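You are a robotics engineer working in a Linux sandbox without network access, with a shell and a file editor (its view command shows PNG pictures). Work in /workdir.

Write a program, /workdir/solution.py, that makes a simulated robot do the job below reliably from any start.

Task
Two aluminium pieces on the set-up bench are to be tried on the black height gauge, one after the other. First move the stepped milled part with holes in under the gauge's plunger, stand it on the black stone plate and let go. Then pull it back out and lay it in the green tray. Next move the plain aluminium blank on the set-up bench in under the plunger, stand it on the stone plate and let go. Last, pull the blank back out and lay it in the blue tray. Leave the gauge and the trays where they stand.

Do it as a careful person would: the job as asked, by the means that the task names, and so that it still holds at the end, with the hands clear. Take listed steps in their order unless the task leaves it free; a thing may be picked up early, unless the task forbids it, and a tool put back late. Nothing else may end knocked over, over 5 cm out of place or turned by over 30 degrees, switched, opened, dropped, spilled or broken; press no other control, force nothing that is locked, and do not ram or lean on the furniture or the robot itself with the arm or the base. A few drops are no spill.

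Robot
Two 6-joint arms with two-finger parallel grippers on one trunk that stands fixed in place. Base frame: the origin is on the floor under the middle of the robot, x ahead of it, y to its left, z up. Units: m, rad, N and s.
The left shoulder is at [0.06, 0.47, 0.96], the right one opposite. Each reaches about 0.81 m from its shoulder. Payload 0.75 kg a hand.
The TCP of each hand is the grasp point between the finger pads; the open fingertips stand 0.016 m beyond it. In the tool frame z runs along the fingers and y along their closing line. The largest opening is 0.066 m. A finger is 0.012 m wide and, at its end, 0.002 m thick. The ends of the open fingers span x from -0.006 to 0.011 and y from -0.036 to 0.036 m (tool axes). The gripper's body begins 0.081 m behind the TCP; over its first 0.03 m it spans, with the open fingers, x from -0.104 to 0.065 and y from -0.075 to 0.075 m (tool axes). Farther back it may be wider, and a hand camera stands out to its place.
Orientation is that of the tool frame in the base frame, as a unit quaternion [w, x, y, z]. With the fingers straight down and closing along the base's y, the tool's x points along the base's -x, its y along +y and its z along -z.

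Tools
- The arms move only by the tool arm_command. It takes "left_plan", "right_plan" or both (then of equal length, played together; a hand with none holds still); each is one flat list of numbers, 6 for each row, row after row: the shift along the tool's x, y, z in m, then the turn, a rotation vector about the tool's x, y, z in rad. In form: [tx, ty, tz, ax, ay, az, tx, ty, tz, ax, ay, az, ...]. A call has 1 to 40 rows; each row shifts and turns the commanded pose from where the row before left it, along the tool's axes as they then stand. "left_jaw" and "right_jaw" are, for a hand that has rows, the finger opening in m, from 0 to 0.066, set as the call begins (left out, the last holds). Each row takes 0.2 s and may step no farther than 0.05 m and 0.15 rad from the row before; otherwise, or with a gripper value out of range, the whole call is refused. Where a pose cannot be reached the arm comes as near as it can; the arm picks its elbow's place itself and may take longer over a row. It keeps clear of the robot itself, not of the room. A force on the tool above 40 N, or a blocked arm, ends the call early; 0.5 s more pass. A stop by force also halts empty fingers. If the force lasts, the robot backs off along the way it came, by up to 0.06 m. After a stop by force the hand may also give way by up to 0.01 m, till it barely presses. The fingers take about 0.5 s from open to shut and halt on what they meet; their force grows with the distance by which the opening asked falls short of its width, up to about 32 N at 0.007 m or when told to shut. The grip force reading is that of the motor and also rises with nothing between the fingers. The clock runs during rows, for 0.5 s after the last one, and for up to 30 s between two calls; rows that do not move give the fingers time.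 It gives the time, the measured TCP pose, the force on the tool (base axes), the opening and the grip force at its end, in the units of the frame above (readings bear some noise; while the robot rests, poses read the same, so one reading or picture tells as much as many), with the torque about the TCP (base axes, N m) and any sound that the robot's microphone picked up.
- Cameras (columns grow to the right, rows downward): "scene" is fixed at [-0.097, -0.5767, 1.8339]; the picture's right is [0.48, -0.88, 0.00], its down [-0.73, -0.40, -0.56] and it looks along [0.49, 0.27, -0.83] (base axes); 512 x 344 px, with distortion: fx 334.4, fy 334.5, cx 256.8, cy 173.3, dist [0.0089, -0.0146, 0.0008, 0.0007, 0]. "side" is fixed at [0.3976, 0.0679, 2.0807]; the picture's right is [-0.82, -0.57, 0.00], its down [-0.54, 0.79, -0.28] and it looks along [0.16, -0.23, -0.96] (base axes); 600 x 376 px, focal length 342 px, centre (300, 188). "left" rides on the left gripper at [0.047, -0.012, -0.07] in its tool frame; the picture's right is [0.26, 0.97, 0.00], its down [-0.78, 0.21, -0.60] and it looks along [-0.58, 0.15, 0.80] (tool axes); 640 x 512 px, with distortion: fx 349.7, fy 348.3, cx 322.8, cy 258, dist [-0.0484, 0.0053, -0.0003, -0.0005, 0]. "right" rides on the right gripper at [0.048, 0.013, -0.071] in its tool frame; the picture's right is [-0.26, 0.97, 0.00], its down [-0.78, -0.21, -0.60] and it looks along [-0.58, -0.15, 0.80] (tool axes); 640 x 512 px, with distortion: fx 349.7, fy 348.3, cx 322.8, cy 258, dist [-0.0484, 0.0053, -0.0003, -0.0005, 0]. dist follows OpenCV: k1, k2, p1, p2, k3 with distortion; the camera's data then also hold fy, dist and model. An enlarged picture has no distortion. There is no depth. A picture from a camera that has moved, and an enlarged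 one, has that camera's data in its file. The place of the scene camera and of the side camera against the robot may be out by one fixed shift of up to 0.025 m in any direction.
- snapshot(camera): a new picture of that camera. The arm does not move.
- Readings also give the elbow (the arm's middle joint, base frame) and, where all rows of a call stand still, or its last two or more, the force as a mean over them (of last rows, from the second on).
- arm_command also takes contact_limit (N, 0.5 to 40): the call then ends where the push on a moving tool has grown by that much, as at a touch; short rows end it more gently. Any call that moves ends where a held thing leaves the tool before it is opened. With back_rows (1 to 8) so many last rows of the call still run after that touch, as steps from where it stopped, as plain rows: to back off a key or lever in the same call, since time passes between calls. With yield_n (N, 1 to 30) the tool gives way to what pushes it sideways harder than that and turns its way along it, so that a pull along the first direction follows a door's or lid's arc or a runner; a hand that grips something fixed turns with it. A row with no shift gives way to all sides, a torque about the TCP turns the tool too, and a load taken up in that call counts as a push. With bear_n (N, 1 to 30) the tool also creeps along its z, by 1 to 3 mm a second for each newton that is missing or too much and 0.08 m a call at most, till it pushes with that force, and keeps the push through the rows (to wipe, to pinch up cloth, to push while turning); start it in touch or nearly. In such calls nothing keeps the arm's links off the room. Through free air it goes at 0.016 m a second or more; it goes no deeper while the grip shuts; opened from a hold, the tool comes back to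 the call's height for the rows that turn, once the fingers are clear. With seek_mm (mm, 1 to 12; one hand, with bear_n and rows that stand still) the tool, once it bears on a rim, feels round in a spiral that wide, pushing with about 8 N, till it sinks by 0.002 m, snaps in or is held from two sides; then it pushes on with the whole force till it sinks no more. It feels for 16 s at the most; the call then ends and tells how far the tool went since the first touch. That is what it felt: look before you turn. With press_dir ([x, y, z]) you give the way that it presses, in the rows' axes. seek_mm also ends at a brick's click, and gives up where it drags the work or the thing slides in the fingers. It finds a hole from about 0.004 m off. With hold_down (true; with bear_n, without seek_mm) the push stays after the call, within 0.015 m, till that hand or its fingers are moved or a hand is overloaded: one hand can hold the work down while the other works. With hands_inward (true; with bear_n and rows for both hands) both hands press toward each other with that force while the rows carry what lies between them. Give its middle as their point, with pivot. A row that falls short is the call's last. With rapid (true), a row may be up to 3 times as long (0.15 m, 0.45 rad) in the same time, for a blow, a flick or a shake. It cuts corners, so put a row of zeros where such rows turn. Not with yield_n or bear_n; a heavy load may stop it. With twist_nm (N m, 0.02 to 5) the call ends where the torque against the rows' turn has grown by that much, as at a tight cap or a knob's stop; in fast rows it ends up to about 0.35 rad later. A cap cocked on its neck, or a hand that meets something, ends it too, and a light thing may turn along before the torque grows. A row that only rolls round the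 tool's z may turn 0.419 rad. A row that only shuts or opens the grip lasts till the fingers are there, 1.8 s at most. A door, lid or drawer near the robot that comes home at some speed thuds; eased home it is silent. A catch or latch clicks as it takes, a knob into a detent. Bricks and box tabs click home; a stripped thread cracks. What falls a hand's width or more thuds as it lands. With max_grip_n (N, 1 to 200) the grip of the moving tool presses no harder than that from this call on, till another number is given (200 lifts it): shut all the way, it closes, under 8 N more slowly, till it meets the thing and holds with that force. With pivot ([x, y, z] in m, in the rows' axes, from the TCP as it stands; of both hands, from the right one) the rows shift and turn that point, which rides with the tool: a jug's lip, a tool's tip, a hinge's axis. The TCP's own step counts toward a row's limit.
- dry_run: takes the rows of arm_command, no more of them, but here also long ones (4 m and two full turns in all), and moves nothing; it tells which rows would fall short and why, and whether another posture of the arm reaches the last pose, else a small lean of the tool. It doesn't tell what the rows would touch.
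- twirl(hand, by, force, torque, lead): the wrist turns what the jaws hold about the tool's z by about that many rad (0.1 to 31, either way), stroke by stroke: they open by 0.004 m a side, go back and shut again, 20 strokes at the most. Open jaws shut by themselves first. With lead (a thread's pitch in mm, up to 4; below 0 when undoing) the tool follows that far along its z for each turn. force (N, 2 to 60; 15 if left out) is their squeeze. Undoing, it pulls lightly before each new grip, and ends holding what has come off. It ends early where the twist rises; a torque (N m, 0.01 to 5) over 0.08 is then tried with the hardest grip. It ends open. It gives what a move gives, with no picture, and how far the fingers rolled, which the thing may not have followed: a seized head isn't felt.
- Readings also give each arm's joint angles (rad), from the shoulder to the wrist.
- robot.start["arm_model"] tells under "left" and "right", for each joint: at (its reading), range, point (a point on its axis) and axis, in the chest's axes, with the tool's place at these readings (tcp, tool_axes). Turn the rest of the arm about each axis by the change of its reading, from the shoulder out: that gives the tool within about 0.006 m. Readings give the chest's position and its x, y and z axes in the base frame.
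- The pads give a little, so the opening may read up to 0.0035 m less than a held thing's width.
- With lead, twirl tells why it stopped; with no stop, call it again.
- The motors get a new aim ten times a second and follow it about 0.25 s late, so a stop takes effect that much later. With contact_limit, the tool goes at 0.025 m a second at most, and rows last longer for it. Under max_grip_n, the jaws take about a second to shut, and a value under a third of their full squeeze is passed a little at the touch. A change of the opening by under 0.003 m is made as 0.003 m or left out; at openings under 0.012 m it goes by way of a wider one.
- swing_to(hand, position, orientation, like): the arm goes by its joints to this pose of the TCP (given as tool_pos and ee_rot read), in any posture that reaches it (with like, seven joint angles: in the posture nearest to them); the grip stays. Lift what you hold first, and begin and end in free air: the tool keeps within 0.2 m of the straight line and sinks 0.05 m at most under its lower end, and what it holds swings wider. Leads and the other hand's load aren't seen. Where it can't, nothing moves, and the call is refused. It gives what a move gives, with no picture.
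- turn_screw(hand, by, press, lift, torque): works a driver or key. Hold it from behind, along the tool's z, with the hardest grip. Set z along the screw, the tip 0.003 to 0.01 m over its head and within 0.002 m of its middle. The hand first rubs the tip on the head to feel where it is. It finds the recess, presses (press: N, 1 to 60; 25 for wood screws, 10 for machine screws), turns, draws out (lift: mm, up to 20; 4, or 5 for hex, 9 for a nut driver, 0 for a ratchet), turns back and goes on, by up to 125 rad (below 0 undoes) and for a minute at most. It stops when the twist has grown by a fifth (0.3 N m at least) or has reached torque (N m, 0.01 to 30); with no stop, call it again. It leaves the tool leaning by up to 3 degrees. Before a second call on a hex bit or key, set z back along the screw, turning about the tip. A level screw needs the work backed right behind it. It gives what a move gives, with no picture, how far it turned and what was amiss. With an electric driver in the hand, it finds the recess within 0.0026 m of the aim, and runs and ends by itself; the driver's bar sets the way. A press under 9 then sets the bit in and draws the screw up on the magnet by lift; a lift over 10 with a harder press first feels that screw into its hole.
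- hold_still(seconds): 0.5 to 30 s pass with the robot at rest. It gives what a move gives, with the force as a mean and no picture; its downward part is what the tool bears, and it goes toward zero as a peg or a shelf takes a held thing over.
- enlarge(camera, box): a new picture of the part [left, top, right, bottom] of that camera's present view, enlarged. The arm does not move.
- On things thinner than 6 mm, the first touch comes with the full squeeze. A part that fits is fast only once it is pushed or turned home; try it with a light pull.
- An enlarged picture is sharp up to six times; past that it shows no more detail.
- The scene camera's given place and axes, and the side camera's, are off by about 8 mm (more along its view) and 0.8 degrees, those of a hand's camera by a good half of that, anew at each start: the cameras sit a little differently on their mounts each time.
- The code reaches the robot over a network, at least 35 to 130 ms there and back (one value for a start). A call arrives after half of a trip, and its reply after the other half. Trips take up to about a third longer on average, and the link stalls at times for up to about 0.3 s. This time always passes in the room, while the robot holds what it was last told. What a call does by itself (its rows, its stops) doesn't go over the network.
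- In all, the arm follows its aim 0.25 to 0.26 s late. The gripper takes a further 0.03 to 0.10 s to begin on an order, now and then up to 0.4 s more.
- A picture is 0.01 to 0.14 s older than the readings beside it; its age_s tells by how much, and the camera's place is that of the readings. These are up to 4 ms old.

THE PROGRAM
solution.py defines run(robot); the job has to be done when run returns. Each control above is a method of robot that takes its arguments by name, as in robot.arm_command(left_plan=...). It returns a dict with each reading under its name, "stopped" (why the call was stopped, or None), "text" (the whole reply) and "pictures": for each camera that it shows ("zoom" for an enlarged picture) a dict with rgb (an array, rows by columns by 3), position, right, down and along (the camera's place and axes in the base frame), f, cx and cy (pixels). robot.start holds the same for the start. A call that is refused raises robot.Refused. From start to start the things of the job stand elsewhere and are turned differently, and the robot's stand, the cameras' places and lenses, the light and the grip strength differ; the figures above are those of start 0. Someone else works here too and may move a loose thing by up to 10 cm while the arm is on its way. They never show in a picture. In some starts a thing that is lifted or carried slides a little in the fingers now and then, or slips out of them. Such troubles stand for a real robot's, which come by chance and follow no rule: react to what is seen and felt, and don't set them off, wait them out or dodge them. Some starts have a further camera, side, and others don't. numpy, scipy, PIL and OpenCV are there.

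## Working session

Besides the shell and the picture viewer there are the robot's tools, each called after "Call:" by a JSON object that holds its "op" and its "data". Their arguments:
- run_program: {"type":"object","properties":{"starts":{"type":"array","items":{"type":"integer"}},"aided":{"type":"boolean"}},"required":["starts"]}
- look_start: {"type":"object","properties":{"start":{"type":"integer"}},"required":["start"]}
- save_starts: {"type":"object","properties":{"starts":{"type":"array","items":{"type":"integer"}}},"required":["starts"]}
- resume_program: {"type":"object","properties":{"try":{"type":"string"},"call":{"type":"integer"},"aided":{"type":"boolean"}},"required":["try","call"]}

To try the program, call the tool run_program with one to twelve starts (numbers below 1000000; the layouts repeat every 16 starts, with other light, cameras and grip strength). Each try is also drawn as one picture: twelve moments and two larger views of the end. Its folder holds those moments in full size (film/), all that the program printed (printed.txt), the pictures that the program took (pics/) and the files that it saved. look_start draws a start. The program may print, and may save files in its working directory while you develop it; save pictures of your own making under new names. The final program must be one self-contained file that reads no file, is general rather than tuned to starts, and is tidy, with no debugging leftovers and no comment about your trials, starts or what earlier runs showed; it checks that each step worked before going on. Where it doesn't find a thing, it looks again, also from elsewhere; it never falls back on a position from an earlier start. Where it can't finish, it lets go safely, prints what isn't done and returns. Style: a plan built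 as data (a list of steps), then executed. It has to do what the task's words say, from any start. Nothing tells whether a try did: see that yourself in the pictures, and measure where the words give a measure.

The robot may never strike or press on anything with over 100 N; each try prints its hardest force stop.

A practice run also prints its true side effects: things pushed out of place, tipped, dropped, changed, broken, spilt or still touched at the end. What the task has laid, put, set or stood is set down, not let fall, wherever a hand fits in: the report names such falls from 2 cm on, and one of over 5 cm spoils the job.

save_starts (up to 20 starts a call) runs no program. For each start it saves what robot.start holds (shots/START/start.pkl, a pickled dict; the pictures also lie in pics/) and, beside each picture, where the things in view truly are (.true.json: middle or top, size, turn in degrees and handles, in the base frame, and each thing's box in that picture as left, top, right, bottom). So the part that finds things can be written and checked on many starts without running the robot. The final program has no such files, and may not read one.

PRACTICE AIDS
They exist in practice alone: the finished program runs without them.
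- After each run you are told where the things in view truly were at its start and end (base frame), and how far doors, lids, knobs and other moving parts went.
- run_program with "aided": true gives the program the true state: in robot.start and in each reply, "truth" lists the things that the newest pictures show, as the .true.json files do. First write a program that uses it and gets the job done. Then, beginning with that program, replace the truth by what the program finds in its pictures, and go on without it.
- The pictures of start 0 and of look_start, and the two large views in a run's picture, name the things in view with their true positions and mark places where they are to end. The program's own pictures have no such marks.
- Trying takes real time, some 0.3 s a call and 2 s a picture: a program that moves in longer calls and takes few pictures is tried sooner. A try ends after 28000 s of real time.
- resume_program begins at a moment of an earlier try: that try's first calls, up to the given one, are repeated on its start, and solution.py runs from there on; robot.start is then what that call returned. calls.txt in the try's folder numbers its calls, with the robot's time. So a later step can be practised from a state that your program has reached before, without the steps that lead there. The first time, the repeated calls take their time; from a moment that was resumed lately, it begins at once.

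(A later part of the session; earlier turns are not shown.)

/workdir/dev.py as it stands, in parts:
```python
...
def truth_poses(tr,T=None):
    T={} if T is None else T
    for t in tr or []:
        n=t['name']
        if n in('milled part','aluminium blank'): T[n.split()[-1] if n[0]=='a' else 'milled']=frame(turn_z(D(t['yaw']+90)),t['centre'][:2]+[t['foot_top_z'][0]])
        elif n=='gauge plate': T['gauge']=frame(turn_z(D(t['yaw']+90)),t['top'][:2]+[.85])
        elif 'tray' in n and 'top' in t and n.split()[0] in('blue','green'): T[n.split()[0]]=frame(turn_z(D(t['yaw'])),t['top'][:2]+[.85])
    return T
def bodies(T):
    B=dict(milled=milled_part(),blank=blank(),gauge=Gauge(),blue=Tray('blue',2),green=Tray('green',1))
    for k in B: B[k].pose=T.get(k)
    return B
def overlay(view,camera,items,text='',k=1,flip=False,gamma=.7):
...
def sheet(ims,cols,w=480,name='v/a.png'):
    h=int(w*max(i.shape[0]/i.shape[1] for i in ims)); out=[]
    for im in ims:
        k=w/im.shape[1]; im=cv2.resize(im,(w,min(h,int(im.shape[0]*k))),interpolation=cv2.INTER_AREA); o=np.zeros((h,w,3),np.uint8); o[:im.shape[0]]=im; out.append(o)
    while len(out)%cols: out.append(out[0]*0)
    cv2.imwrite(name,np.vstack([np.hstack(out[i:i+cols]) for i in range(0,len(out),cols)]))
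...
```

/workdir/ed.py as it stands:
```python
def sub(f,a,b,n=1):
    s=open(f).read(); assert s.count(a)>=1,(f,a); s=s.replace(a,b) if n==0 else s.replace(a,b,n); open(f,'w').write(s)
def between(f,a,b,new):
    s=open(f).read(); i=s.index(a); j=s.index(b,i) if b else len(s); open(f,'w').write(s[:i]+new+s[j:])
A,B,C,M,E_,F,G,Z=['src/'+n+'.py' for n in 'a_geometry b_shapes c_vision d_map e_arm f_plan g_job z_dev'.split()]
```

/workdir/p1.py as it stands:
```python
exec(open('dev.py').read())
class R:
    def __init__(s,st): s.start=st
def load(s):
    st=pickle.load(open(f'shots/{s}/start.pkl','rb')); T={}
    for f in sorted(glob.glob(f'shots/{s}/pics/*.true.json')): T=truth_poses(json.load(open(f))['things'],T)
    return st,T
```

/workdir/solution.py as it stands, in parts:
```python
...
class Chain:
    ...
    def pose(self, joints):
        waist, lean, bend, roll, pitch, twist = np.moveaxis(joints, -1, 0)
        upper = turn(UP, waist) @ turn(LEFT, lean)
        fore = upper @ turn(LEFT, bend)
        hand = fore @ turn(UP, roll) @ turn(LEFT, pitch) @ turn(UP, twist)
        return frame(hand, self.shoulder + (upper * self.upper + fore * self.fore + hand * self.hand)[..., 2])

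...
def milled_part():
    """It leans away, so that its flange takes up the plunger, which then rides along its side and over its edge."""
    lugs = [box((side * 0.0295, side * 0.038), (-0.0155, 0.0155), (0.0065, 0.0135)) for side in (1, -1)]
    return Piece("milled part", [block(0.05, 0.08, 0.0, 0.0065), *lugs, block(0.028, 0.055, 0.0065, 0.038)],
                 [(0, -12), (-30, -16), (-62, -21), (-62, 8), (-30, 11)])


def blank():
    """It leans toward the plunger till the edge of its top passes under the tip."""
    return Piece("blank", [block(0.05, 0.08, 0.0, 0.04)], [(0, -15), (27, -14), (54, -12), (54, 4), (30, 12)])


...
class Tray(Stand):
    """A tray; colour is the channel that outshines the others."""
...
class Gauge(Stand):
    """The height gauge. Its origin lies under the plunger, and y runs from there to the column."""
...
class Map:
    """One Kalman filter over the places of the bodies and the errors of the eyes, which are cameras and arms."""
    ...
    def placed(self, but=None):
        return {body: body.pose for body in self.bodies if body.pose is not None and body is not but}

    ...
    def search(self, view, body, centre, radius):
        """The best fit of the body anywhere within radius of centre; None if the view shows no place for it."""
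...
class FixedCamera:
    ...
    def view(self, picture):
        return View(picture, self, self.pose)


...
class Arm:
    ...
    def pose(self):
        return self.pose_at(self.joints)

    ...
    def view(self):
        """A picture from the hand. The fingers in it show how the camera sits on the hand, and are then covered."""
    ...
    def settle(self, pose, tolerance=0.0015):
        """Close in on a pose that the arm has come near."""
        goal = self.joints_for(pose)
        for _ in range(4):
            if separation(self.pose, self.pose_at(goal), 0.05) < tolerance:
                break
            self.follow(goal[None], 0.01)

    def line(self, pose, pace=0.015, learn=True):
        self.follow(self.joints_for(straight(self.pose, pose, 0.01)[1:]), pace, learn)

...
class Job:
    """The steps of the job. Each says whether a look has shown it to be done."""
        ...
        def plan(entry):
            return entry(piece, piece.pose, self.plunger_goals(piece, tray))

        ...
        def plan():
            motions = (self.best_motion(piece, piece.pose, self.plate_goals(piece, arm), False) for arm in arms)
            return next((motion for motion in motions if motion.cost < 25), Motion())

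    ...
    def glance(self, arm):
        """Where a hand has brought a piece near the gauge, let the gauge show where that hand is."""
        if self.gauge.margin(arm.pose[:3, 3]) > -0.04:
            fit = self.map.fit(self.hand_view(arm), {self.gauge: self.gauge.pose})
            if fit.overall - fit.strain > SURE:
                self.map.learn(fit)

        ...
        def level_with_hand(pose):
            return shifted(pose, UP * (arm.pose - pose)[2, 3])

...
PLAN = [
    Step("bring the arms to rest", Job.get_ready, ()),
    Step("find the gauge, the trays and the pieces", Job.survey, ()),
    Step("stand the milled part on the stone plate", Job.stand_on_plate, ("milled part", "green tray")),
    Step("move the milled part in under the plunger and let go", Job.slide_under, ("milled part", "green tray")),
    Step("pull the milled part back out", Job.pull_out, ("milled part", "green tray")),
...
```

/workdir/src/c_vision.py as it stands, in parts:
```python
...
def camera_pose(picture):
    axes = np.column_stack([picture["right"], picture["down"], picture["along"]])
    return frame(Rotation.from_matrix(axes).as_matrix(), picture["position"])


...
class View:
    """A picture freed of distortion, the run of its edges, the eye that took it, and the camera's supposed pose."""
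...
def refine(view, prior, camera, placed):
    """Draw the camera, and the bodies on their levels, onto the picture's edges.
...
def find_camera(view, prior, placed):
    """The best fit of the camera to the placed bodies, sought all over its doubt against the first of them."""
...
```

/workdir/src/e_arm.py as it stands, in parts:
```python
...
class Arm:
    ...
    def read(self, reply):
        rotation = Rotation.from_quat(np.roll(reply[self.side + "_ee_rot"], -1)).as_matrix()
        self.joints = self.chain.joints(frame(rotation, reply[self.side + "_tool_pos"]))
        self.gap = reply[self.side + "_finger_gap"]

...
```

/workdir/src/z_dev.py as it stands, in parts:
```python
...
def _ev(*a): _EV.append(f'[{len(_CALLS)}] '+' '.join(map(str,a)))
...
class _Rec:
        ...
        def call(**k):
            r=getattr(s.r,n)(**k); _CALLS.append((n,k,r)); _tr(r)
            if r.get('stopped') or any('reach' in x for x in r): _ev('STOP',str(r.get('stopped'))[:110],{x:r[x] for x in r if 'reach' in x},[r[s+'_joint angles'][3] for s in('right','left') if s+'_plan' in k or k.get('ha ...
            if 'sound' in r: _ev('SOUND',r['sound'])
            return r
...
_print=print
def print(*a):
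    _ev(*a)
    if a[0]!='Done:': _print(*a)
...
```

```bash
cd /workdir && cat replay.py && cat src/c_vision.py
```

```text
# replay.py RUN call...   -> overlays of the sights made at these call numbers ; also dumps cases to RUN/cases.pkl
import sys,glob,pickle,copy
RUN=glob.glob(f'runs/{sys.argv[1]}*')[0]; WANT=[int(a) for a in sys.argv[2:]]
exec(open('dev.py').read()); 
exec(compile(open(RUN+'/solution.py').read(),'sol','exec'))
class Replay:
    class Refused(Exception): pass
    def __init__(s): s.start,s.calls=pickle.load(open(RUN+'/calls.pkl','rb')); s.i=0
    def __getattr__(s,n):
        def call(**k):
            if s.i>=len(s.calls) or (WANT and s.i>=max(WANT)): raise SystemExit
            m,kk,r=s.calls[s.i]; s.i+=1
            if m!=n: _print('diverged at',s.i,m,n); raise SystemExit
            return r
        return call
IMS=[]; _s2=Map.sight
def s3(M,view,body,radius):
    ok=_s2(M,view,body,radius)
    if len(_CALLS) in WANT:
        cam=_FITS[-1].camera if ok else view.pose
        IMS.append(overlay(view,cam,_FITS[-1].placed if ok else M.placed(),f'{len(_CALLS)} {body.name} '+(f'{_FITS[-1].quality[body]:.2f}' if ok else 'FAIL'),k=2,flip=True))
    return ok
Map.sight=s3
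_ji=Job.__init__
def ji(s,r):
    global J; _ji(s,r); J=s
Job.__init__=ji
R=Replay()
try: run(R)
except SystemExit: pass
if IMS: sheet(IMS,min(3,len(IMS)) if len(IMS)!=4 else 2,600 if len(IMS) in(3,5,6) else 800)


# --------------------------------------------------------------------------
# Finding shapes in pictures by their edges
# --------------------------------------------------------------------------

def camera_pose(picture):
    axes = np.column_stack([picture["right"], picture["down"], picture["along"]])
    return frame(Rotation.from_matrix(axes).as_matrix(), picture["position"])


def look_up(image, pixels):
    table = np.ascontiguousarray(pixels, np.float32).reshape(-1, *pixels.shape[-2:])
    return cv2.remap(image, table, None, cv2.INTER_LINEAR).reshape(pixels.shape[:-1] + image.shape[2:])


class View:
    """A picture freed of distortion, the run of its edges, the eye that took it, and the camera's supposed pose."""

    def __init__(self, picture, eye, pose, scale=1.0):
        self.eye, self.pose, self.screens = eye, pose, {}
        square = np.array([[picture["f"], 0, picture["cx"]], [0, picture["f"], picture["cy"]], [0, 0, 1]])
        lens = np.array([square[0], [0, picture.get("fy", picture["f"]), picture["cy"]], square[2]])
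        rgb = cv2.undistort(picture["rgb"], lens, np.array(picture.get("dist", np.zeros(5))), None, square)
        rgb = cv2.resize(rgb.astype(np.float32), None, fx=scale, fy=scale, interpolation=cv2.INTER_AREA)
        self.focal = picture["f"] * scale
        self.centre = ((lens[:2, 2] + 0.5) * scale - 0.5).astype(np.float32)
        self.image = cv2.GaussianBlur(rgb, (0, 0), 0.9)
        self.free = np.zeros(rgb.shape[:2], np.float32)
        self.free[4:-4, 4:-4] = 1.0
        detail = self.image - cv2.GaussianBlur(self.image, (0, 0), 4.0) * 0.5
        dx, dy = (cv2.Sobel(detail, cv2.CV_32F, i, 1 - i, scale=0.125) for i in (1, 0))
        xx, yy, xy = (cv2.GaussianBlur((a * b).mean(2), (0, 0), 1.2) for a, b in ((dx, dx), (dy, dy), (dx, dy)))
        self.noise = max(float(np.sqrt(np.percentile(xx + yy, 30))), 0.1)
        self.grain = np.dstack([xx - yy, 2 * xy]) / (xx + yy + (2.5 * self.noise) ** 2)[..., None]

    def pixels(self, points):
        seen = apply(inverse(self.pose), points)
        return seen[..., :2] / np.maximum(seen[..., 2:], 0.005) * self.focal + self.centre

    def shows(self, points):
        return look_up(self.free, self.pixels(points)) > 0.9

    def coloured(self, points, channel):
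        """Where the picture has a strong colour of that channel at the points."""
        rgb = look_up(self.image, self.pixels(points))
        return (rgb.argmax(-1) == channel) & (rgb[..., channel] > 1.25 * rgb[..., 0] + 5)

    def cover(self, points, margin=3):
        """Leave the part of the picture behind these points out of account."""
        hull = cv2.convexHull(self.pixels(points).astype(np.int32))
        cv2.fillConvexPoly(self.free, hull, 0.0)
        cv2.polylines(self.free, [hull], True, 0.0, 2 * margin)

    def draw(self, edges, poses):
        """Pixel, normal, length and depth of each bit of edge, for poses given in the camera's frame."""
        edges, poses = edges.astype(np.float32), poses.astype(np.float32)
        x, y, z = np.moveaxis(poses[:, :3, :3] @ edges[:, :3].T + poses[:, :3, 3:], 1, 0)
        dx, dy, dz = np.moveaxis(poses[:, :3, :3] @ edges[:, 3:6].T, 1, 0)
        eye = -np.einsum("nij,ni->nj", poses[:, :3, :3], poses[:, :3, 3])
        faces = [eye @ face.T >= (edges[:, :3] * face).sum(1) for face in (edges[:, 6:9], edges[:, 9:12])]
        shown = (faces[0] | faces[1]) & (z > 0.02)
        z = np.maximum(z, 0.02)
        nx, ny = y / z * dz - dy, dx - x / z * dz
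        length = np.hypot(nx, ny) + 1e-9
        nx, ny = nx / length, ny / length
        scale = self.focal / z
        offset = edges[:, 12] * np.sqrt(1 + ((nx * x + ny * y) / z) ** 2)
        pixel = np.dstack([(x + nx * offset) * scale, (y + ny * offset) * scale]) + self.centre
        return pixel, np.dstack([nx, ny]), length * scale * shown, z

    def agreement(self, grain, pixel, normal):
        """1 where the picture has an edge across the normal, -1 where it has one along it."""
        found = look_up(grain, pixel)
        nx, ny = normal[..., 0], normal[..., 1]
        return found[..., 0] * (nx * nx - ny * ny) + found[..., 1] * 2 * nx * ny

    def rough_scores(self, edges, poses, blur):
        grain = cv2.GaussianBlur(self.grain * self.free[..., None], (0, 0), blur)
        edges = edges[::len(edges) // 110 + 1]
        scores = []
        for batch in np.array_split(poses, len(poses) // 1000 + 1):
            pixel, normal, length, _ = self.draw(edges, batch)
            length = np.minimum(length, 20.0)
            scores.append((self.agreement(grain, pixel, normal) * length).sum(1) / (length.sum(1) + 1e-6))
        return np.concatenate(scores)

    def nearest_edges(self, pixel, normal, reach):
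        """For each pixel, how far along its normal the likeliest edge lies, and how clear that edge is."""
        across = np.arange(-reach - 2, reach + 3)
        spots = pixel[:, None] + across[:, None] * normal[:, None]
        along = normal[:, None, ::-1] * (1, -1)
        profile = np.mean([look_up(self.image, spots + along * k) for k in (-4, -2, 0, 2, 4)], axis=0)
        slope = np.sqrt(((profile[:, 2:] - profile[:, :-2]) ** 2).mean(2)) / 2
        before, here, after = slope[:, :-2], slope[:, 1:-1], slope[:, 2:]
        agreement = np.maximum(self.agreement(self.grain, spots[:, 2:-2], normal[:, None]), 0)
        clear = (here >= before) * (here > after) * np.sqrt(agreement) * here / (here + 3 * self.noise)
        best = np.argmax(clear * np.exp(-(across[2:-2] / reach) ** 2), axis=1)
        pick = np.arange(len(pixel)), best
        fraction = (after - before)[pick] / (2 * (2 * here - before - after)[pick] + 1e-6)
        return best - reach + np.clip(fraction, -0.5, 0.5), clear[pick]


def hidden(points, eye, placed, margin):
    """Which of the points lie behind a solid of the placed bodies (a dict of their poses)."""
    result = np.zeros(len(points), bool)
    for body, pose in placed.items():
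        start, end = apply(inverse(pose), points)[:, None], apply(inverse(pose), eye)
        half = body.solids[:, 3:6] - 0.15 * body.solids[:, 6:] - 0.0007
        way = end - start + 1e-9
        low, high = ((body.solids[:, :3] + side * half - start) / way for side in (-1, 1))
        enter, leave = np.minimum(low, high).max(2), np.maximum(low, high).min(2)
        result |= ((enter < leave) & (enter > 0) & (enter < 1)
                   & (enter * np.linalg.norm(way, axis=2) > margin[:, None])).any(1)
    return result


def shown_edges(view, camera, placed, body):
    """The bits of a body's edges that are in plain view: rows, world points, pixels, normals, lengths, depths."""
    pixel, normal, length, depth = (part[0] for part in view.draw(body.edges, (inverse(camera) @ placed[body])[None]))
    points = apply(placed[body], body.edges[:, :3])
    keep = (length > 0.5) & (look_up(view.free, pixel) > 0.9)
    keep[keep] = ~hidden(points[keep], camera[:3, 3], {**placed, **view.screens}, 1.5 * np.abs(body.edges[keep, 12]))
    return [part[keep] for part in (body.edges, points, pixel, normal, np.minimum(length, 20.0), depth)]


def support(view, camera, placed, body):
    """How many pixels of a body's edges should show, and how well the picture bears them out, from 0 to 1.

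    A piece is marked down for a side that is missing, and for being mostly out of sight.
    """
    edges, _, pixel, normal, length, _ = shown_edges(view, camera, placed, body)
    if len(edges) == 0:
        return 0.0, 0.0
    miss, clear = view.nearest_edges(pixel, normal, 2)
    found = np.minimum(clear / 0.4, 1.0) * np.exp(-(miss / 2.0) ** 2)
    if not isinstance(body, Piece):
        return length.sum(), found @ length / max(length.sum(), 250.0)
    whole = np.minimum(view.draw(body.edges, (inverse(camera) @ placed[body])[None])[2], 20.0).sum()
    sides = [(edges[:, 3 + axis] != 0) & (edges[:, 1 - axis] * sign > 0) for axis in (0, 1) for sign in (1, -1)]
    corners = [(edges[:, 5] != 0) & (edges[:, :2] * (x, y) > 0).all(1) for x in (1, -1) for y in (1, -1)]
    sides, corners = ([part for part in parts if length[part].sum() > 8] for parts in (sides, corners))
    shares = [np.average(found[part], weights=length[part]) for part in sides + corners * (len(sides) < 3)]
    weakest = min(shares) if len(shares) > 2 else 0.0
    in_sight = min(1.0, length.sum() / whole / 0.55)
    return length.sum(), (0.6 * np.average(found, weights=length) + 0.4 * weakest) * in_sight


Fit = namedtuple("Fit", "view camera placed change spread quality overall strain")


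def refine(view, prior, camera, placed):
    """Draw the camera, and the bodies on their levels, onto the picture's edges.

    prior is the covariance of six numbers by which the camera may be off the view's pose, and three for each body.
    """
    firmness, first = inverse(prior), placed
    change = np.r_[difference(camera, view.pose), np.zeros(3 * len(placed))]
    for reach in (10, 8, 6, 5, 4, 3, 2, 2):
        matrix, vector = firmness.copy(), -firmness @ change
        for i, body in enumerate(placed):
            _, points, pixel, normal, length, depth = shown_edges(view, camera, placed, body)
            if len(points) == 0:
                continue
            miss, clear = view.nearest_edges(pixel, normal, reach)
            slant = -((pixel - view.centre) * normal).sum(1)
            pull = np.c_[normal * view.focal, slant] / depth[:, None] @ camera[:3, :3].T
            slopes = np.c_[-pull, -np.cross(points - camera[:3, 3], pull),
                           pull[:, :2], np.cross(points - placed[body][:3, 3], pull)[:, 2]]
            weight = clear * length / 25 / (1 + (miss / (0.5 * reach)) ** 2) / (0.4 * reach) ** 2
            rows = np.r_[:6, 6 + 3 * i:9 + 3 * i]
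            matrix[np.ix_(rows, rows)] += slopes.T @ (slopes * weight[:, None])
            vector[rows] += slopes.T @ (miss * weight)
        change = change + np.linalg.solve(matrix, vector)
        camera = nudged(view.pose, change[:6])
        placed = {body: slid(first[body], part) for body, part in zip(first, change[6:].reshape(-1, 3))}
    lengths, shares = np.array([support(view, camera, placed, body) for body in placed]).reshape(-1, 2).T
    return Fit(view, camera, placed, change, inverse(matrix), dict(zip(placed, shares)),
               shares @ lengths / max(lengths.sum(), 100.0), 0.004 * change @ firmness @ change)


def distinct(view, edges, poses, scores, count):
    """Indices of the best poses, leaving out those that look like a better one."""
    order = np.argsort(-scores)[:400]
    pixel = view.draw(edges[::len(edges) // 20 + 1], poses[order])[0]
    chosen = []
    for i in range(len(order)):
        if len(chosen) < count and all(np.abs(pixel[i] - pixel[k]).mean() > 5 for k in chosen):
            chosen.append(i)
    return order[chosen]


def find_camera(view, prior, placed):
    """The best fit of the camera to the placed bodies, sought all over its doubt against the first of them."""
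    fits, rows = [refine(view, prior, view.pose, placed)], [np.zeros((0, 13))]
    for body, pose in placed.items():
        edges, points = shown_edges(view, view.pose, placed, body)[:2]
        rows.append(np.c_[points, edges[:, 3:6] @ pose[:3, :3].T, np.zeros((len(edges), 6)), edges[:, 12]])
    edges = np.vstack(rows)
    if len(edges) < 15:
        return fits[0]
    relative = np.eye(6, len(prior))
    relative[:2, 6:8] = -np.eye(2)
    changes = np.random.default_rng(0).multivariate_normal(np.zeros(6), relative @ prior @ relative.T, 30000)
    worlds = inverse(nudged(view.pose, changes))
    for start in changes[distinct(view, edges, worlds, view.rough_scores(edges, worlds, 4.0), 6)]:
        for spread, blur in ((0.4, 3.0), (0.15, 2.0)):
            near = start + changes[:1500] * spread
            start = near[np.argmax(view.rough_scores(edges, inverse(nudged(view.pose, near)), blur))]
        fits.append(refine(view, prior, nudged(view.pose, start), placed))
    return max(fits, key=lambda fit: fit.overall - fit.strain)


def find_body(view, prior, camera, placed, body, spots):
    """The best fit with one more body, which stands upright near one of the spots."""
    poses = upright(spots[:, None], body.yaws + (0.0 if body.pose is None else body.yaw)).reshape(-1, 4, 4)
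    seen = inverse(camera) @ poses
    best = distinct(view, body.edges, seen, view.rough_scores(body.edges, seen, 2.5), 8)
    fits = [refine(view, prior, camera, {**placed, body: poses[i]}) for i in best]
    return max(fits, key=lambda fit: fit.quality[body] - fit.strain)
```

```bash
cd /workdir && python3 replay.py 021_start32 56 59 62 107 2>&1 | tail -3
```

```text
Setback: the right arm was held up: stopped in row 19 (right hand): the held thing left the tool; the commanded pose is now the measured one
```

View /workdir/v/a.png

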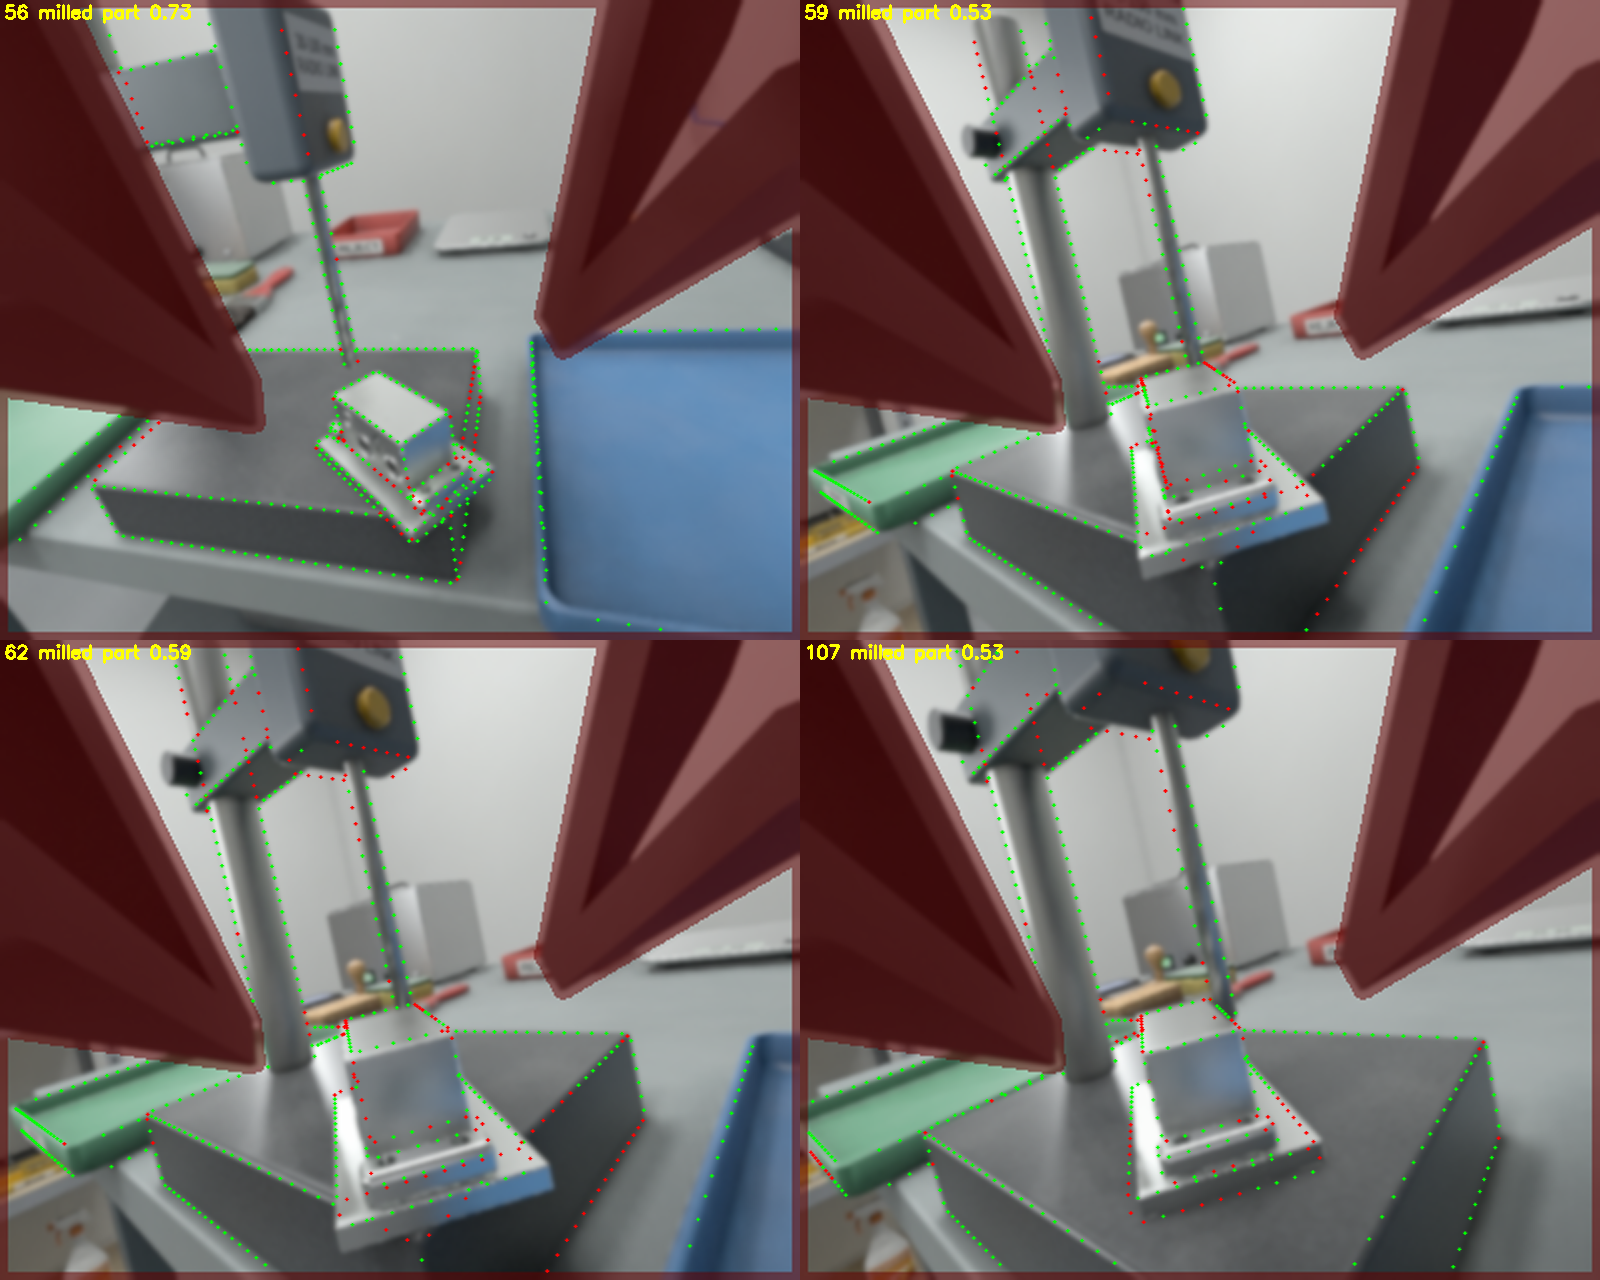

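```bash
cd /workdir && cat dev.py; cat t10.py | head -40; ls runs/021_start32/pics | head -8; python3 - <<'E'
import pickle
s,c=pickle.load(open('runs/021_start32/calls.pkl','rb'))
for t in c[58][2]['truth']:
    if any(k in t['name'] for k in ('milled','gauge')): print(t)
print(c[58][2]['pictures']['right'].keys(), c[58][2]['pictures']['right'].get('age_s'))
E
```

```text
import pickle,glob,time,json,sys
for f in sorted(glob.glob('src/[a-w]_*.py')): exec(compile(open(f).read(),f,'exec'))
np.set_printoptions(precision=1,suppress=True,linewidth=200)
D=np.radians
turn_z=lambda a: turn(UP,a)
def truth_poses(tr,T=None):
    T={} if T is None else T
    for t in tr or []:
        n=t['name']
        if n in('milled part','aluminium blank'): T[n.split()[-1] if n[0]=='a' else 'milled']=frame(turn_z(D(t['yaw']+90)),t['centre'][:2]+[t['foot_top_z'][0]])
        elif n=='gauge plate': T['gauge']=frame(turn_z(D(t['yaw']+90)),t['top'][:2]+[.85])
        elif 'tray' in n and 'top' in t and n.split()[0] in('blue','green'): T[n.split()[0]]=frame(turn_z(D(t['yaw'])),t['top'][:2]+[.85])
    return T
def bodies(T):
    B=dict(milled=milled_part(),blank=blank(),gauge=Gauge(),blue=Tray('blue',2),green=Tray('green',1))
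    for k in B: B[k].pose=T.get(k)
    return B
def overlay(view,camera,items,text='',k=1,flip=False,gamma=.7):
    im=(255*(np.clip(view.image[:,:,::-1],0,255)/255)**gamma).astype(np.uint8); im[view.free<.5]=im[view.free<.5]//2+np.uint8([0,0,50])
    im=cv2.resize(im,None,fx=k,fy=k,interpolation=cv2.INTER_CUBIC)
    for b in items:
        _,pts,px,n,l,d=shown_edges(view,camera,items,b)
        if len(px)==0: continue
        m,c=view.nearest_edges(px,n,2)
        for u,mm,cc in zip(px,m,c): cv2.circle(im,tuple(int(v*16) for v in (u+.5)*k-.5),20,(0,255,0) if abs(mm)<1.6 and cc>.2 else (0,0,255),-1,cv2.LINE_AA,4)
    if flip: im=im[::-1,::-1].copy()
    cv2.putText(im,text,(4,18),0,.6,(0,255,255),2); return im
def sheet(ims,cols,w=480,name='v/a.png'):
    h=int(w*max(i.shape[0]/i.shape[1] for i in ims)); out=[]
    for im in ims:
        k=w/im.shape[1]; im=cv2.resize(im,(w,min(h,int(im.shape[0]*k))),interpolation=cv2.INTER_AREA); o=np.zeros((h,w,3),np.uint8); o[:im.shape[0]]=im; out.append(o)
    while len(out)%cols: out.append(out[0]*0)
    cv2.imwrite(name,np.vstack([np.hstack(out[i:i+cols]) for i in range(0,len(out),cols)]))
def entries(run):
    L=pickle.load(open(glob.glob(f'runs/{run}*')[0]+'/log.pkl','rb')); T=truth_poses(L[0][1]['truth'])
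    for l in L:
        if l[0] in('hand','zoom'): T=truth_poses(l[-1],dict(T)); yield l,T
RUNS=sorted(r.split('/')[1] for r in glob.glob('runs/009*')+glob.glob('runs/01[01]*'))
exec(open('p1.py').read())
S=np.r_[[1e3]*3,[57.3]*3]; ims=[]
for run in RUNS:
    L=pickle.load(open(glob.glob(f'runs/{run}*')[0]+'/log.pkl','rb')); rob=R(L[0][1]); B=bodies({})
    M=Map([B[k] for k in('blue','green','gauge','milled','blank')]); cams={n:FixedCamera(rob,n,M) for n in('scene','side') if n in rob.start['pictures']}
    arms={s:Arm(rob,s,M) for s in('left','right')}; out=[]
    for l,T in entries(run):
        tag=l[2]; t=time.time()
        if l[0]=='zoom':
            if l[1]!='scene': continue
            for k in {'blue':['blue','milled'],'green':['green'],'gauge':['gauge'],'blank':['blank'],'pieces':['blank','milled']}.get(tag,[]):
                if B[k].pose is not None or k not in T: continue
                v=cams[l[1]].view(l[3]); f=M.search(v,B[k],T[k][:3,3],.12)
                if f is None: out.append(f'{k} None'); continue
                e=difference(f.placed[B[k]],T[k]); out.append(f"{k} {f.quality[B[k]]:.2f} {e[0]*1e3:.0f},{e[1]*1e3:.0f}")
                if f.quality[B[k]]>SEEN: M.adopt(f,B[k])
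                else: ims.append(overlay(v,f.camera,f.placed,run[-7:]+k))
        else:
            k=next((k for k in B if k in tag),'gauge' if 'rod far' in tag else None)
            if k is None or B[k].pose is None: continue
            a=arms[l[1]]; a.gap=l[5]; rob.snapshot=lambda camera: {'pictures':{camera:l[3]}}
            v=a.view(); p0=v.pose@inverse(B[k].pose)*0; rel0=inverse(B[k].pose)@a.pose; ok=M.sight(v,B[k],.12); rel=inverse(B[k].pose)@a.pose
            e=difference(B[k].pose,T[k]); v.pose=a.pose@a.mount; f=refine(v,M.prior(v,M.placed())[1],v.pose,M.placed())
            out.append(f"\n   {l[1][0]} {tag:12s} {int(ok)} q{f.quality[B[k]]:.2f} mq{a.mount_quality:.2f} abs {e[0]*1e3:.0f},{e[1]*1e3:.0f},{np.degrees(wrapped(e[5],np.pi)):.1f} jump {np.linalg.norm(difference(rel,rel0)[:3])*1e3:.1f} t{time.time()-t:.1f}")
            if not ok: ims.append(overlay(v,f.camera,f.placed,run[-7:]+tag,flip=True))
    print(run[-7:],' | '.join(out))
if ims: sheet(ims[:12],4,400)
000_left.json
000_left.png
000_right.json
000_right.png
000_scene.json
000_scene.png
000_side.json
000_side.png
{'name': 'milled part', 'centre': [0.59, -0.211, 0.909], 'size': [0.05, 0.08, 0.038], 'yaw': 142.0, 'tilt': 0, 'foot_top_z': [0.89, 0.928]}
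{'name': 'gauge plate', 'top': [0.632, -0.175, 0.89], 'size': [0.09, 0.11], 'yaw': -90.0}
{'name': 'gauge data button', 'centre': [0.632, -0.193, 1.044], 'handles': [[0.632, -0.195, 1.044]], 'moves': 'slides', 'axis': [0.0, 1.0, 0.0], 'now': -0.0, 'shut_open': [0.0, 0.002]}
{'name': 'height gauge', 'centre': [0.632, -0.14, 0.995], 'size': [0.2, 0.15, 0.29], 'yaw': -90.0, 'tilt': 0, 'foot_top_z': [0.85, 1.14]}
{'name': 'gauge plunger', 'centre': [0.632, -0.175, 1.081], 'handles': [[0.632, -0.175, 1.136]], 'moves': 'slides', 'axis': [0.0, 0.0, 1.0], 'now': -0.0, 'shut_open': [0.0, 0.07]}
dict_keys(['position', 'right', 'down', 'along', 'f', 'cx', 'cy', 'fy', 'dist', 'model', 'age_s', 'rgb']) 0.083
```

```bash
cd /workdir && cat > v1.py <<'E'
# v1.py RUN call... : fit a free camera to the true poses, show overlays
exec(open('dev.py').read())
RUN=glob.glob(f'runs/{sys.argv[1]}*')[0]; st,calls=pickle.load(open(RUN+'/calls.pkl','rb')); T=truth_poses(st['truth']); ims=[]
for i,(n,k,r) in enumerate(calls,1):
    T=truth_poses(r.get('truth'),T)
    if str(i) in sys.argv[2:]:
        pic=r['pictures'][k['camera']]; B=bodies(T); placed={B[k]:T[k] for k in('gauge','milled','blue','green','blank')}
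        v=View(pic,None,camera_pose(pic),1.0)
        prior=np.diag(np.r_[[.015]*3,[.05]*3,[1e-4,1e-4,1e-3]*5]**2); v6=View(pic,None,camera_pose(pic),.625)
        f=find_camera(v6,prior,placed); f=refine(v,prior,f.camera,placed)
        print(i,{b.name:round(q,2) for b,q in f.quality.items()},f.change[:6]*np.r_[[1e3]*3,[57.3]*3])
        ims.append(overlay(v,f.camera,placed,str(i),k=2,flip=True)[:,300:1100]); 
        im=cv2.resize(v.image[::-1,::-1,::-1].clip(0,255).astype(np.uint8),None,fx=2,fy=2,interpolation=cv2.INTER_CUBIC)[:,300:1100]
        if len(sys.argv)==3: ims.append(im)
sheet(ims,2,800)
E
python3 v1.py 021_start32 62
```

```text
62 {'gauge': np.float64(0.66), 'milled part': np.float64(0.69), 'blue': np.float64(0.59), 'green': np.float64(0.69), 'blank': np.float64(0.0)} [ 1.  -4.9  0.5  4.2  1.2 -4.2]
```

View /workdir/v/a.png

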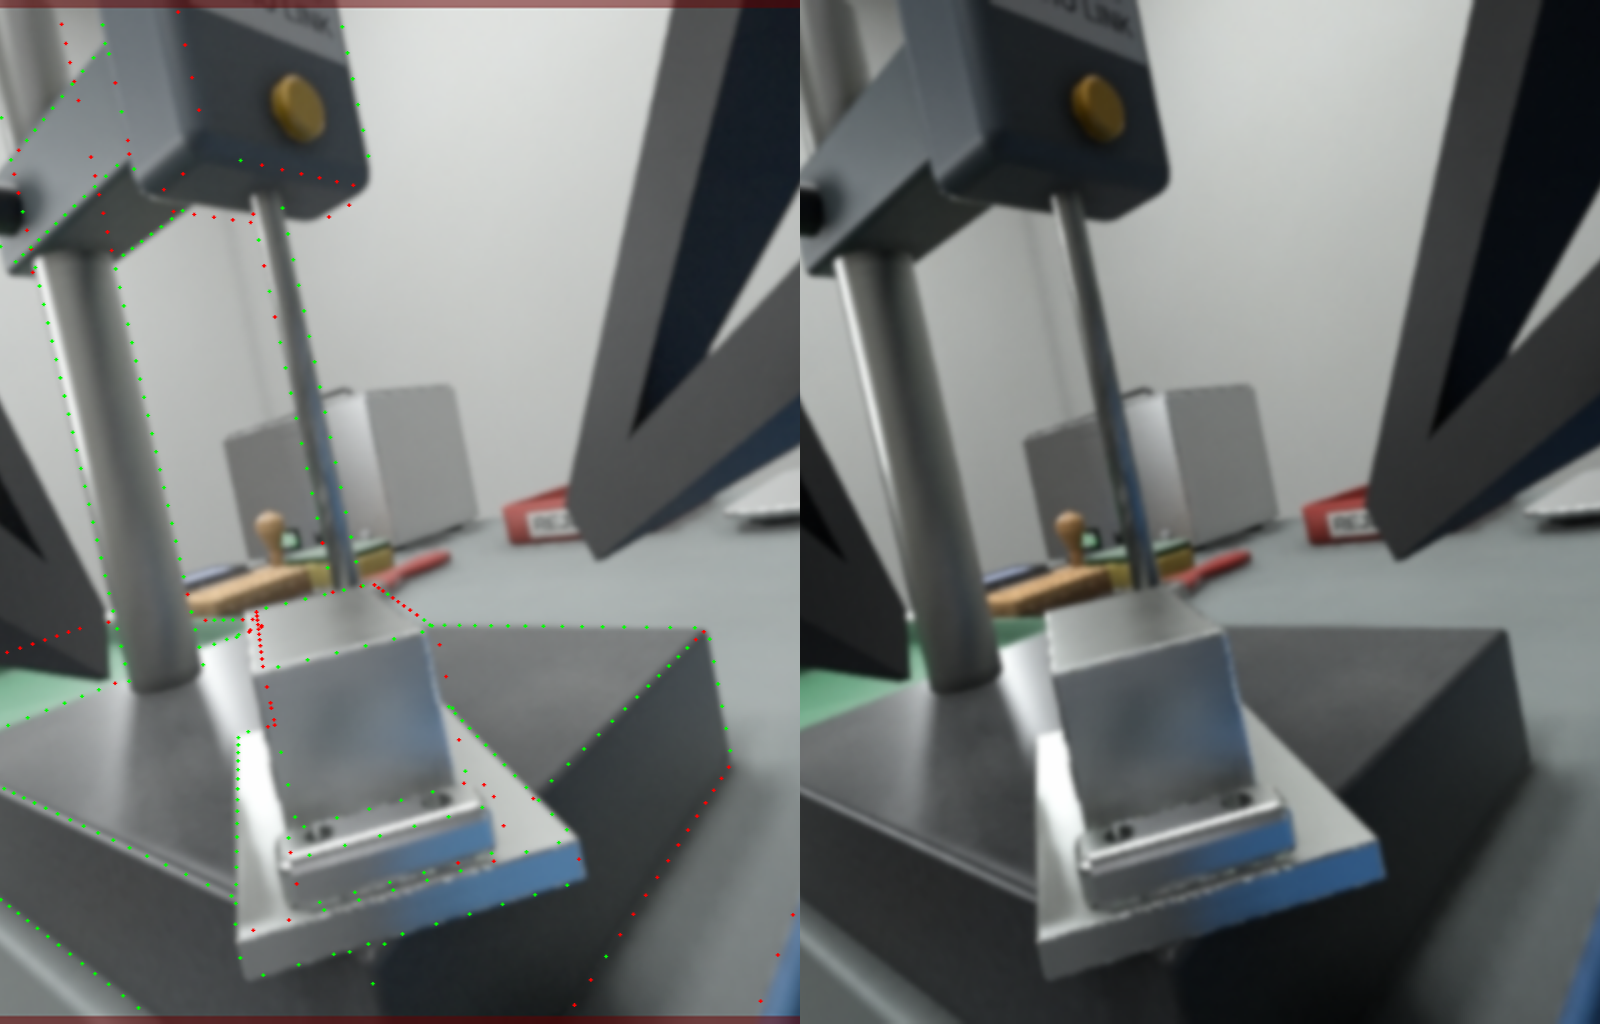

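```bash
cd /workdir && cat > /tmp/e.py <<'E'
exec(open('ed.py').read())
between(Z,"_run=run",None,'''_STATES={}; _CASES=[]; _RESUME=None; _UNTIL=99
import io as _io
def _dump(o):
    class P(_pk.Pickler):
        def persistent_id(s,x):
            if type(x).__name__=='_Rec': return 'robot'
            if isinstance(x,type) and globals().get(x.__name__) is x and x.__module__==Job.__module__: return x.__name__
    f=_io.BytesIO(); P(f).dump(o); return f.getvalue()
def _load(b,robot):
    class U(_pk.Unpickler):
        def persistent_load(s,x): return robot if x=='robot' else globals()[x]
    return U(_io.BytesIO(b)).load()
_hv=Job.hand_view
def _h(J,arm):
    v=_hv(J,arm); M=J.map; pl=M.placed()
    _CASES.append(dict(call=len(_CALLS),side=arm.side,pose=v.pose,mount=arm.mount,gap=arm.gap,joints=arm.joints,errors=arm.errors,prior=M.prior(v,pl)[1],placed={b.name:p for b,p in pl.items()},
        held=arm.held and (arm.held.body.name,arm.held.hold),screens=[(b.name,p) for b,p in v.screens.items()])); return v
Job.hand_view=_h
_s0=Map.sight
def _s1(M,view,body,radius):
    ok=_s0(M,view,body,radius)
    if _CASES: _CASES[-1].update(body=body.name,radius=radius,ok=ok,after=(view.eye.pose@view.eye.mount,body.pose))
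    return ok
Map.sight=_s1
def _step(i,step):
    def act(J,*a):
        if i>_UNTIL: raise SystemExit
        if i not in _STATES: _STATES[i]=(len(_CALLS),_dump(J))
        return step.action(J,*a)
    return step._replace(action=act)
PLAN[:]=[_step(i,s) for i,s in enumerate(PLAN)]
_run=run
def run(robot):
    global Job
    try:
        rec=_Rec(robot)
        if _RESUME:
            n,b=_pk.load(open(_RESUME[0]+'/states.pkl','rb'))[_RESUME[1]]; J=_load(b,rec); _CALLS.extend([('old',{},{})]*n); del PLAN[:_RESUME[1]]
            for b,new in zip(J.map.bodies,(Tray("blue tray",2),Gauge(),Tray("green tray",1),milled_part(),blank())): b.__dict__.update({**new.__dict__,'pose':b.pose})
            Job.__new__=staticmethod(lambda c,r:J); Job.__init__=lambda s,r:None
        _run(rec)
    except SystemExit: pass
    except Exception: _ev(_tb.format_exc()); _print(_tb.format_exc()[-600:])
    finally:
        if type(robot).__name__!='Replay':
            open('ev.txt','w').write('\\n'.join(_EV)+'\\n'); _pk.dump((robot.start,_CALLS),open('calls.pkl','wb')); _pk.dump(_STATES,open('states.pkl','wb')); _pk.dump(_CASES,open('cases.pkl','wb'))
''')
between(G,"        for i, pose in enumerate(way, 1):","    def lift_over",'''        for i, pose in enumerate(way, 1):
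            arm.line(pose, 0.008, learn=False)
            if i == 1:
                self.glance(arm)
            arm.settle(level_with_hand(pose), 0.002 if i == len(way) else 0.003)

''')
E
python3 /tmp/e.py; cat > mk.sh <<'E'
#!/bin/sh
# ./mk.sh [final] | ./mk.sh until N | ./mk.sh resume RUN STEP [UNTIL]
cd /workdir; cat src/[a-w]_*.py > solution.py; [ "$1" = final ] || cat src/z_dev.py >> solution.py
[ "$1" = until ] && echo "_UNTIL=$2" >> solution.py
[ "$1" = resume ] && { d=$(ls -d /workdir/runs/$2*); echo "_RESUME=('$d',$3); _UNTIL=${4:-99}" >> solution.py; python3 -c "import pickle;print('call',pickle.load(open('$d/states.pkl','rb'))[$3][0])"; }
[ -f extra.py ] && [ "$1" != final ] && cat extra.py >> solution.py
python3 -c "import ast;ast.parse(open('solution.py').read())"; wc -l solution.py
E
./mk.sh; cat > ev.py <<'E'
# ev.py RUNPREFIX : anomalies of each run
import sys,glob,re,numpy as np
for d in sorted(glob.glob(f'runs/{sys.argv[1]}*')):
    L=open(d+'/ev.txt').read().split('\n'); out=[]; plan=None; t=open(d+'/calls.txt').read().split('\n')[-2].split()
    for l in L:
        n=l.split(']')[0][1:]; b=l[len(n)+3:].strip(); m=re.search(r'est (-?\d+),(-?\d+);(-?\d+) true (-?\d+),(-?\d+);(-?\d+)',b)
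        if b.startswith('PLAN'): plan=b[5:]
        elif b.startswith('jaw'):
            if plan and float(b.split()[-1])>20: out.append(f'[{n}]{plan[0]} {plan[7:] if plan[0]=="m" else plan[6:]}'); plan=None
        elif b.startswith(('see','found')):
            q=re.search(r'q(\S+)',b); bad='FAIL' in b or float(q[1])<.56
            if m:
                e=np.array(m.groups(),int); far=np.hypot(*e[:2])>120; bad|=np.hypot(*(e[:2]-e[3:5]))>(20 if b[0]=='f' else 12 if far else 4) or abs((e[2]-e[5]+90)%180-90)>5
            if bad: out.append(f'[{n}]{b}')
        elif b.startswith('settle'):
            e=np.array(b.split()[4].split(','),int)
            if np.linalg.norm(e)>4.5: out.append(f'[{n}]{b}')
        elif b.startswith('glance'):
            m=re.search(r'true (-?\d+),(-?\d+);.*est (-?\d+),(-?\d+)',b)
            if m:
                e=np.array(m.groups(),int)
                if np.hypot(*e[:2])<90 and (np.hypot(*(e[:2]-e[2:]))>6): out.append(f'[{n}]{b}')
        elif b.startswith('Done'): out.append('OK:'+b.split()[1]) if b.split()[1] in('move','lay','take') else 0
        elif b.startswith('STOP'): out.append(f'[{n}]STOP '+re.sub(r'.*hand\): |; the comm.*?\{','',b)[:70]+b[-8:])
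        elif 'held up' not in b and b: out.append(f'[{n}]{b[:150]}')
    print('==',d[5:],'layout',int(d.split('start')[1])%16,t[0],'calls',t[1],'s'); print('  '+' | '.join(out))
E
python3 ev.py 021_start33 | cut -c1-1500
```

```text
1707 solution.py
== 021_start33 layout 1 259 calls 706.8 s
  [25]m Cr c23 d45/45 h0 b0 ga(-44,-34;60) | [48]m Wr c22 d38/38 h0 b16 ga(-7,-10;55) | [69]settle r 4 err -3,4,-0 bend 0.71 pitch 1.15 F -2,8,2 | [74]settle r 4 err -9,12,-0 bend 0.88 pitch 0.86 F -33,-4,6 | [79]settle r 4 err -9,13,-0 bend 1.08 pitch 0.47 F -14,10,1 | [90]see r milled q0.53 jump -2,-0,-0 est -18,4;58 true -16,5;58 z0.890 tilt0 | [95]m Wr c25 d36/36 h0 b16 ga(-7,-10;55) | [111]settle r 4 err -3,4,0 bend 0.79 pitch 1.10 F -23,1,1 | [116]settle r 4 err -9,12,-0 bend 0.93 pitch 0.82 F -18,4,2 | [121]settle r 4 err -9,13,-1 bend 1.12 pitch 0.44 F -28,1,5 | [132]see r milled q0.53 jump -1,0,-0 est -16,7;57 true -15,7;58 z0.890 tilt0 | [136]m Wr c26 d38/38 h0 b22 ga(-10,-15;55) | [161]settle r 4 err -9,10,-0 bend 0.95 pitch 0.86 F -2,9,4 | [166]settle r 4 err -9,12,0 bend 1.14 pitch 0.46 F -18,5,5 | [184]m Wr c25 d36/36 h0 b16 ga(-7,-10;55) | [203]settle r 4 err -8,12,0 bend 0.93 pitch 0.82 F -3,10,4 | [208]settle r 4 err -9,13,-0 bend 1.12 pitch 0.44 F -25,3,-1 | [219]see r milled q0.55 jump -1,-0,-0 est -16,7;57 true -15,8;57 z0.890 tilt0 | [224]m Wr c26 d36/36 h0 b22 ga(-10,-15;55) | [242]settle r 4 err -3,4,-0 bend 0.85 pitch 1.11 F -11,6,-1 | [247]settle r 4 err -9,11,-0 bend 0.99 pitch 0.82 F -38,-4,5 | [252]settle r 4 err -9,12,-0 bend 1.18 pitch 0.43 F -7,10,1 | [259]Not done: move the milled part in under the plunger and let go; pull the milled part back out; lay the milled part in the green tray; stand the blank 
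```

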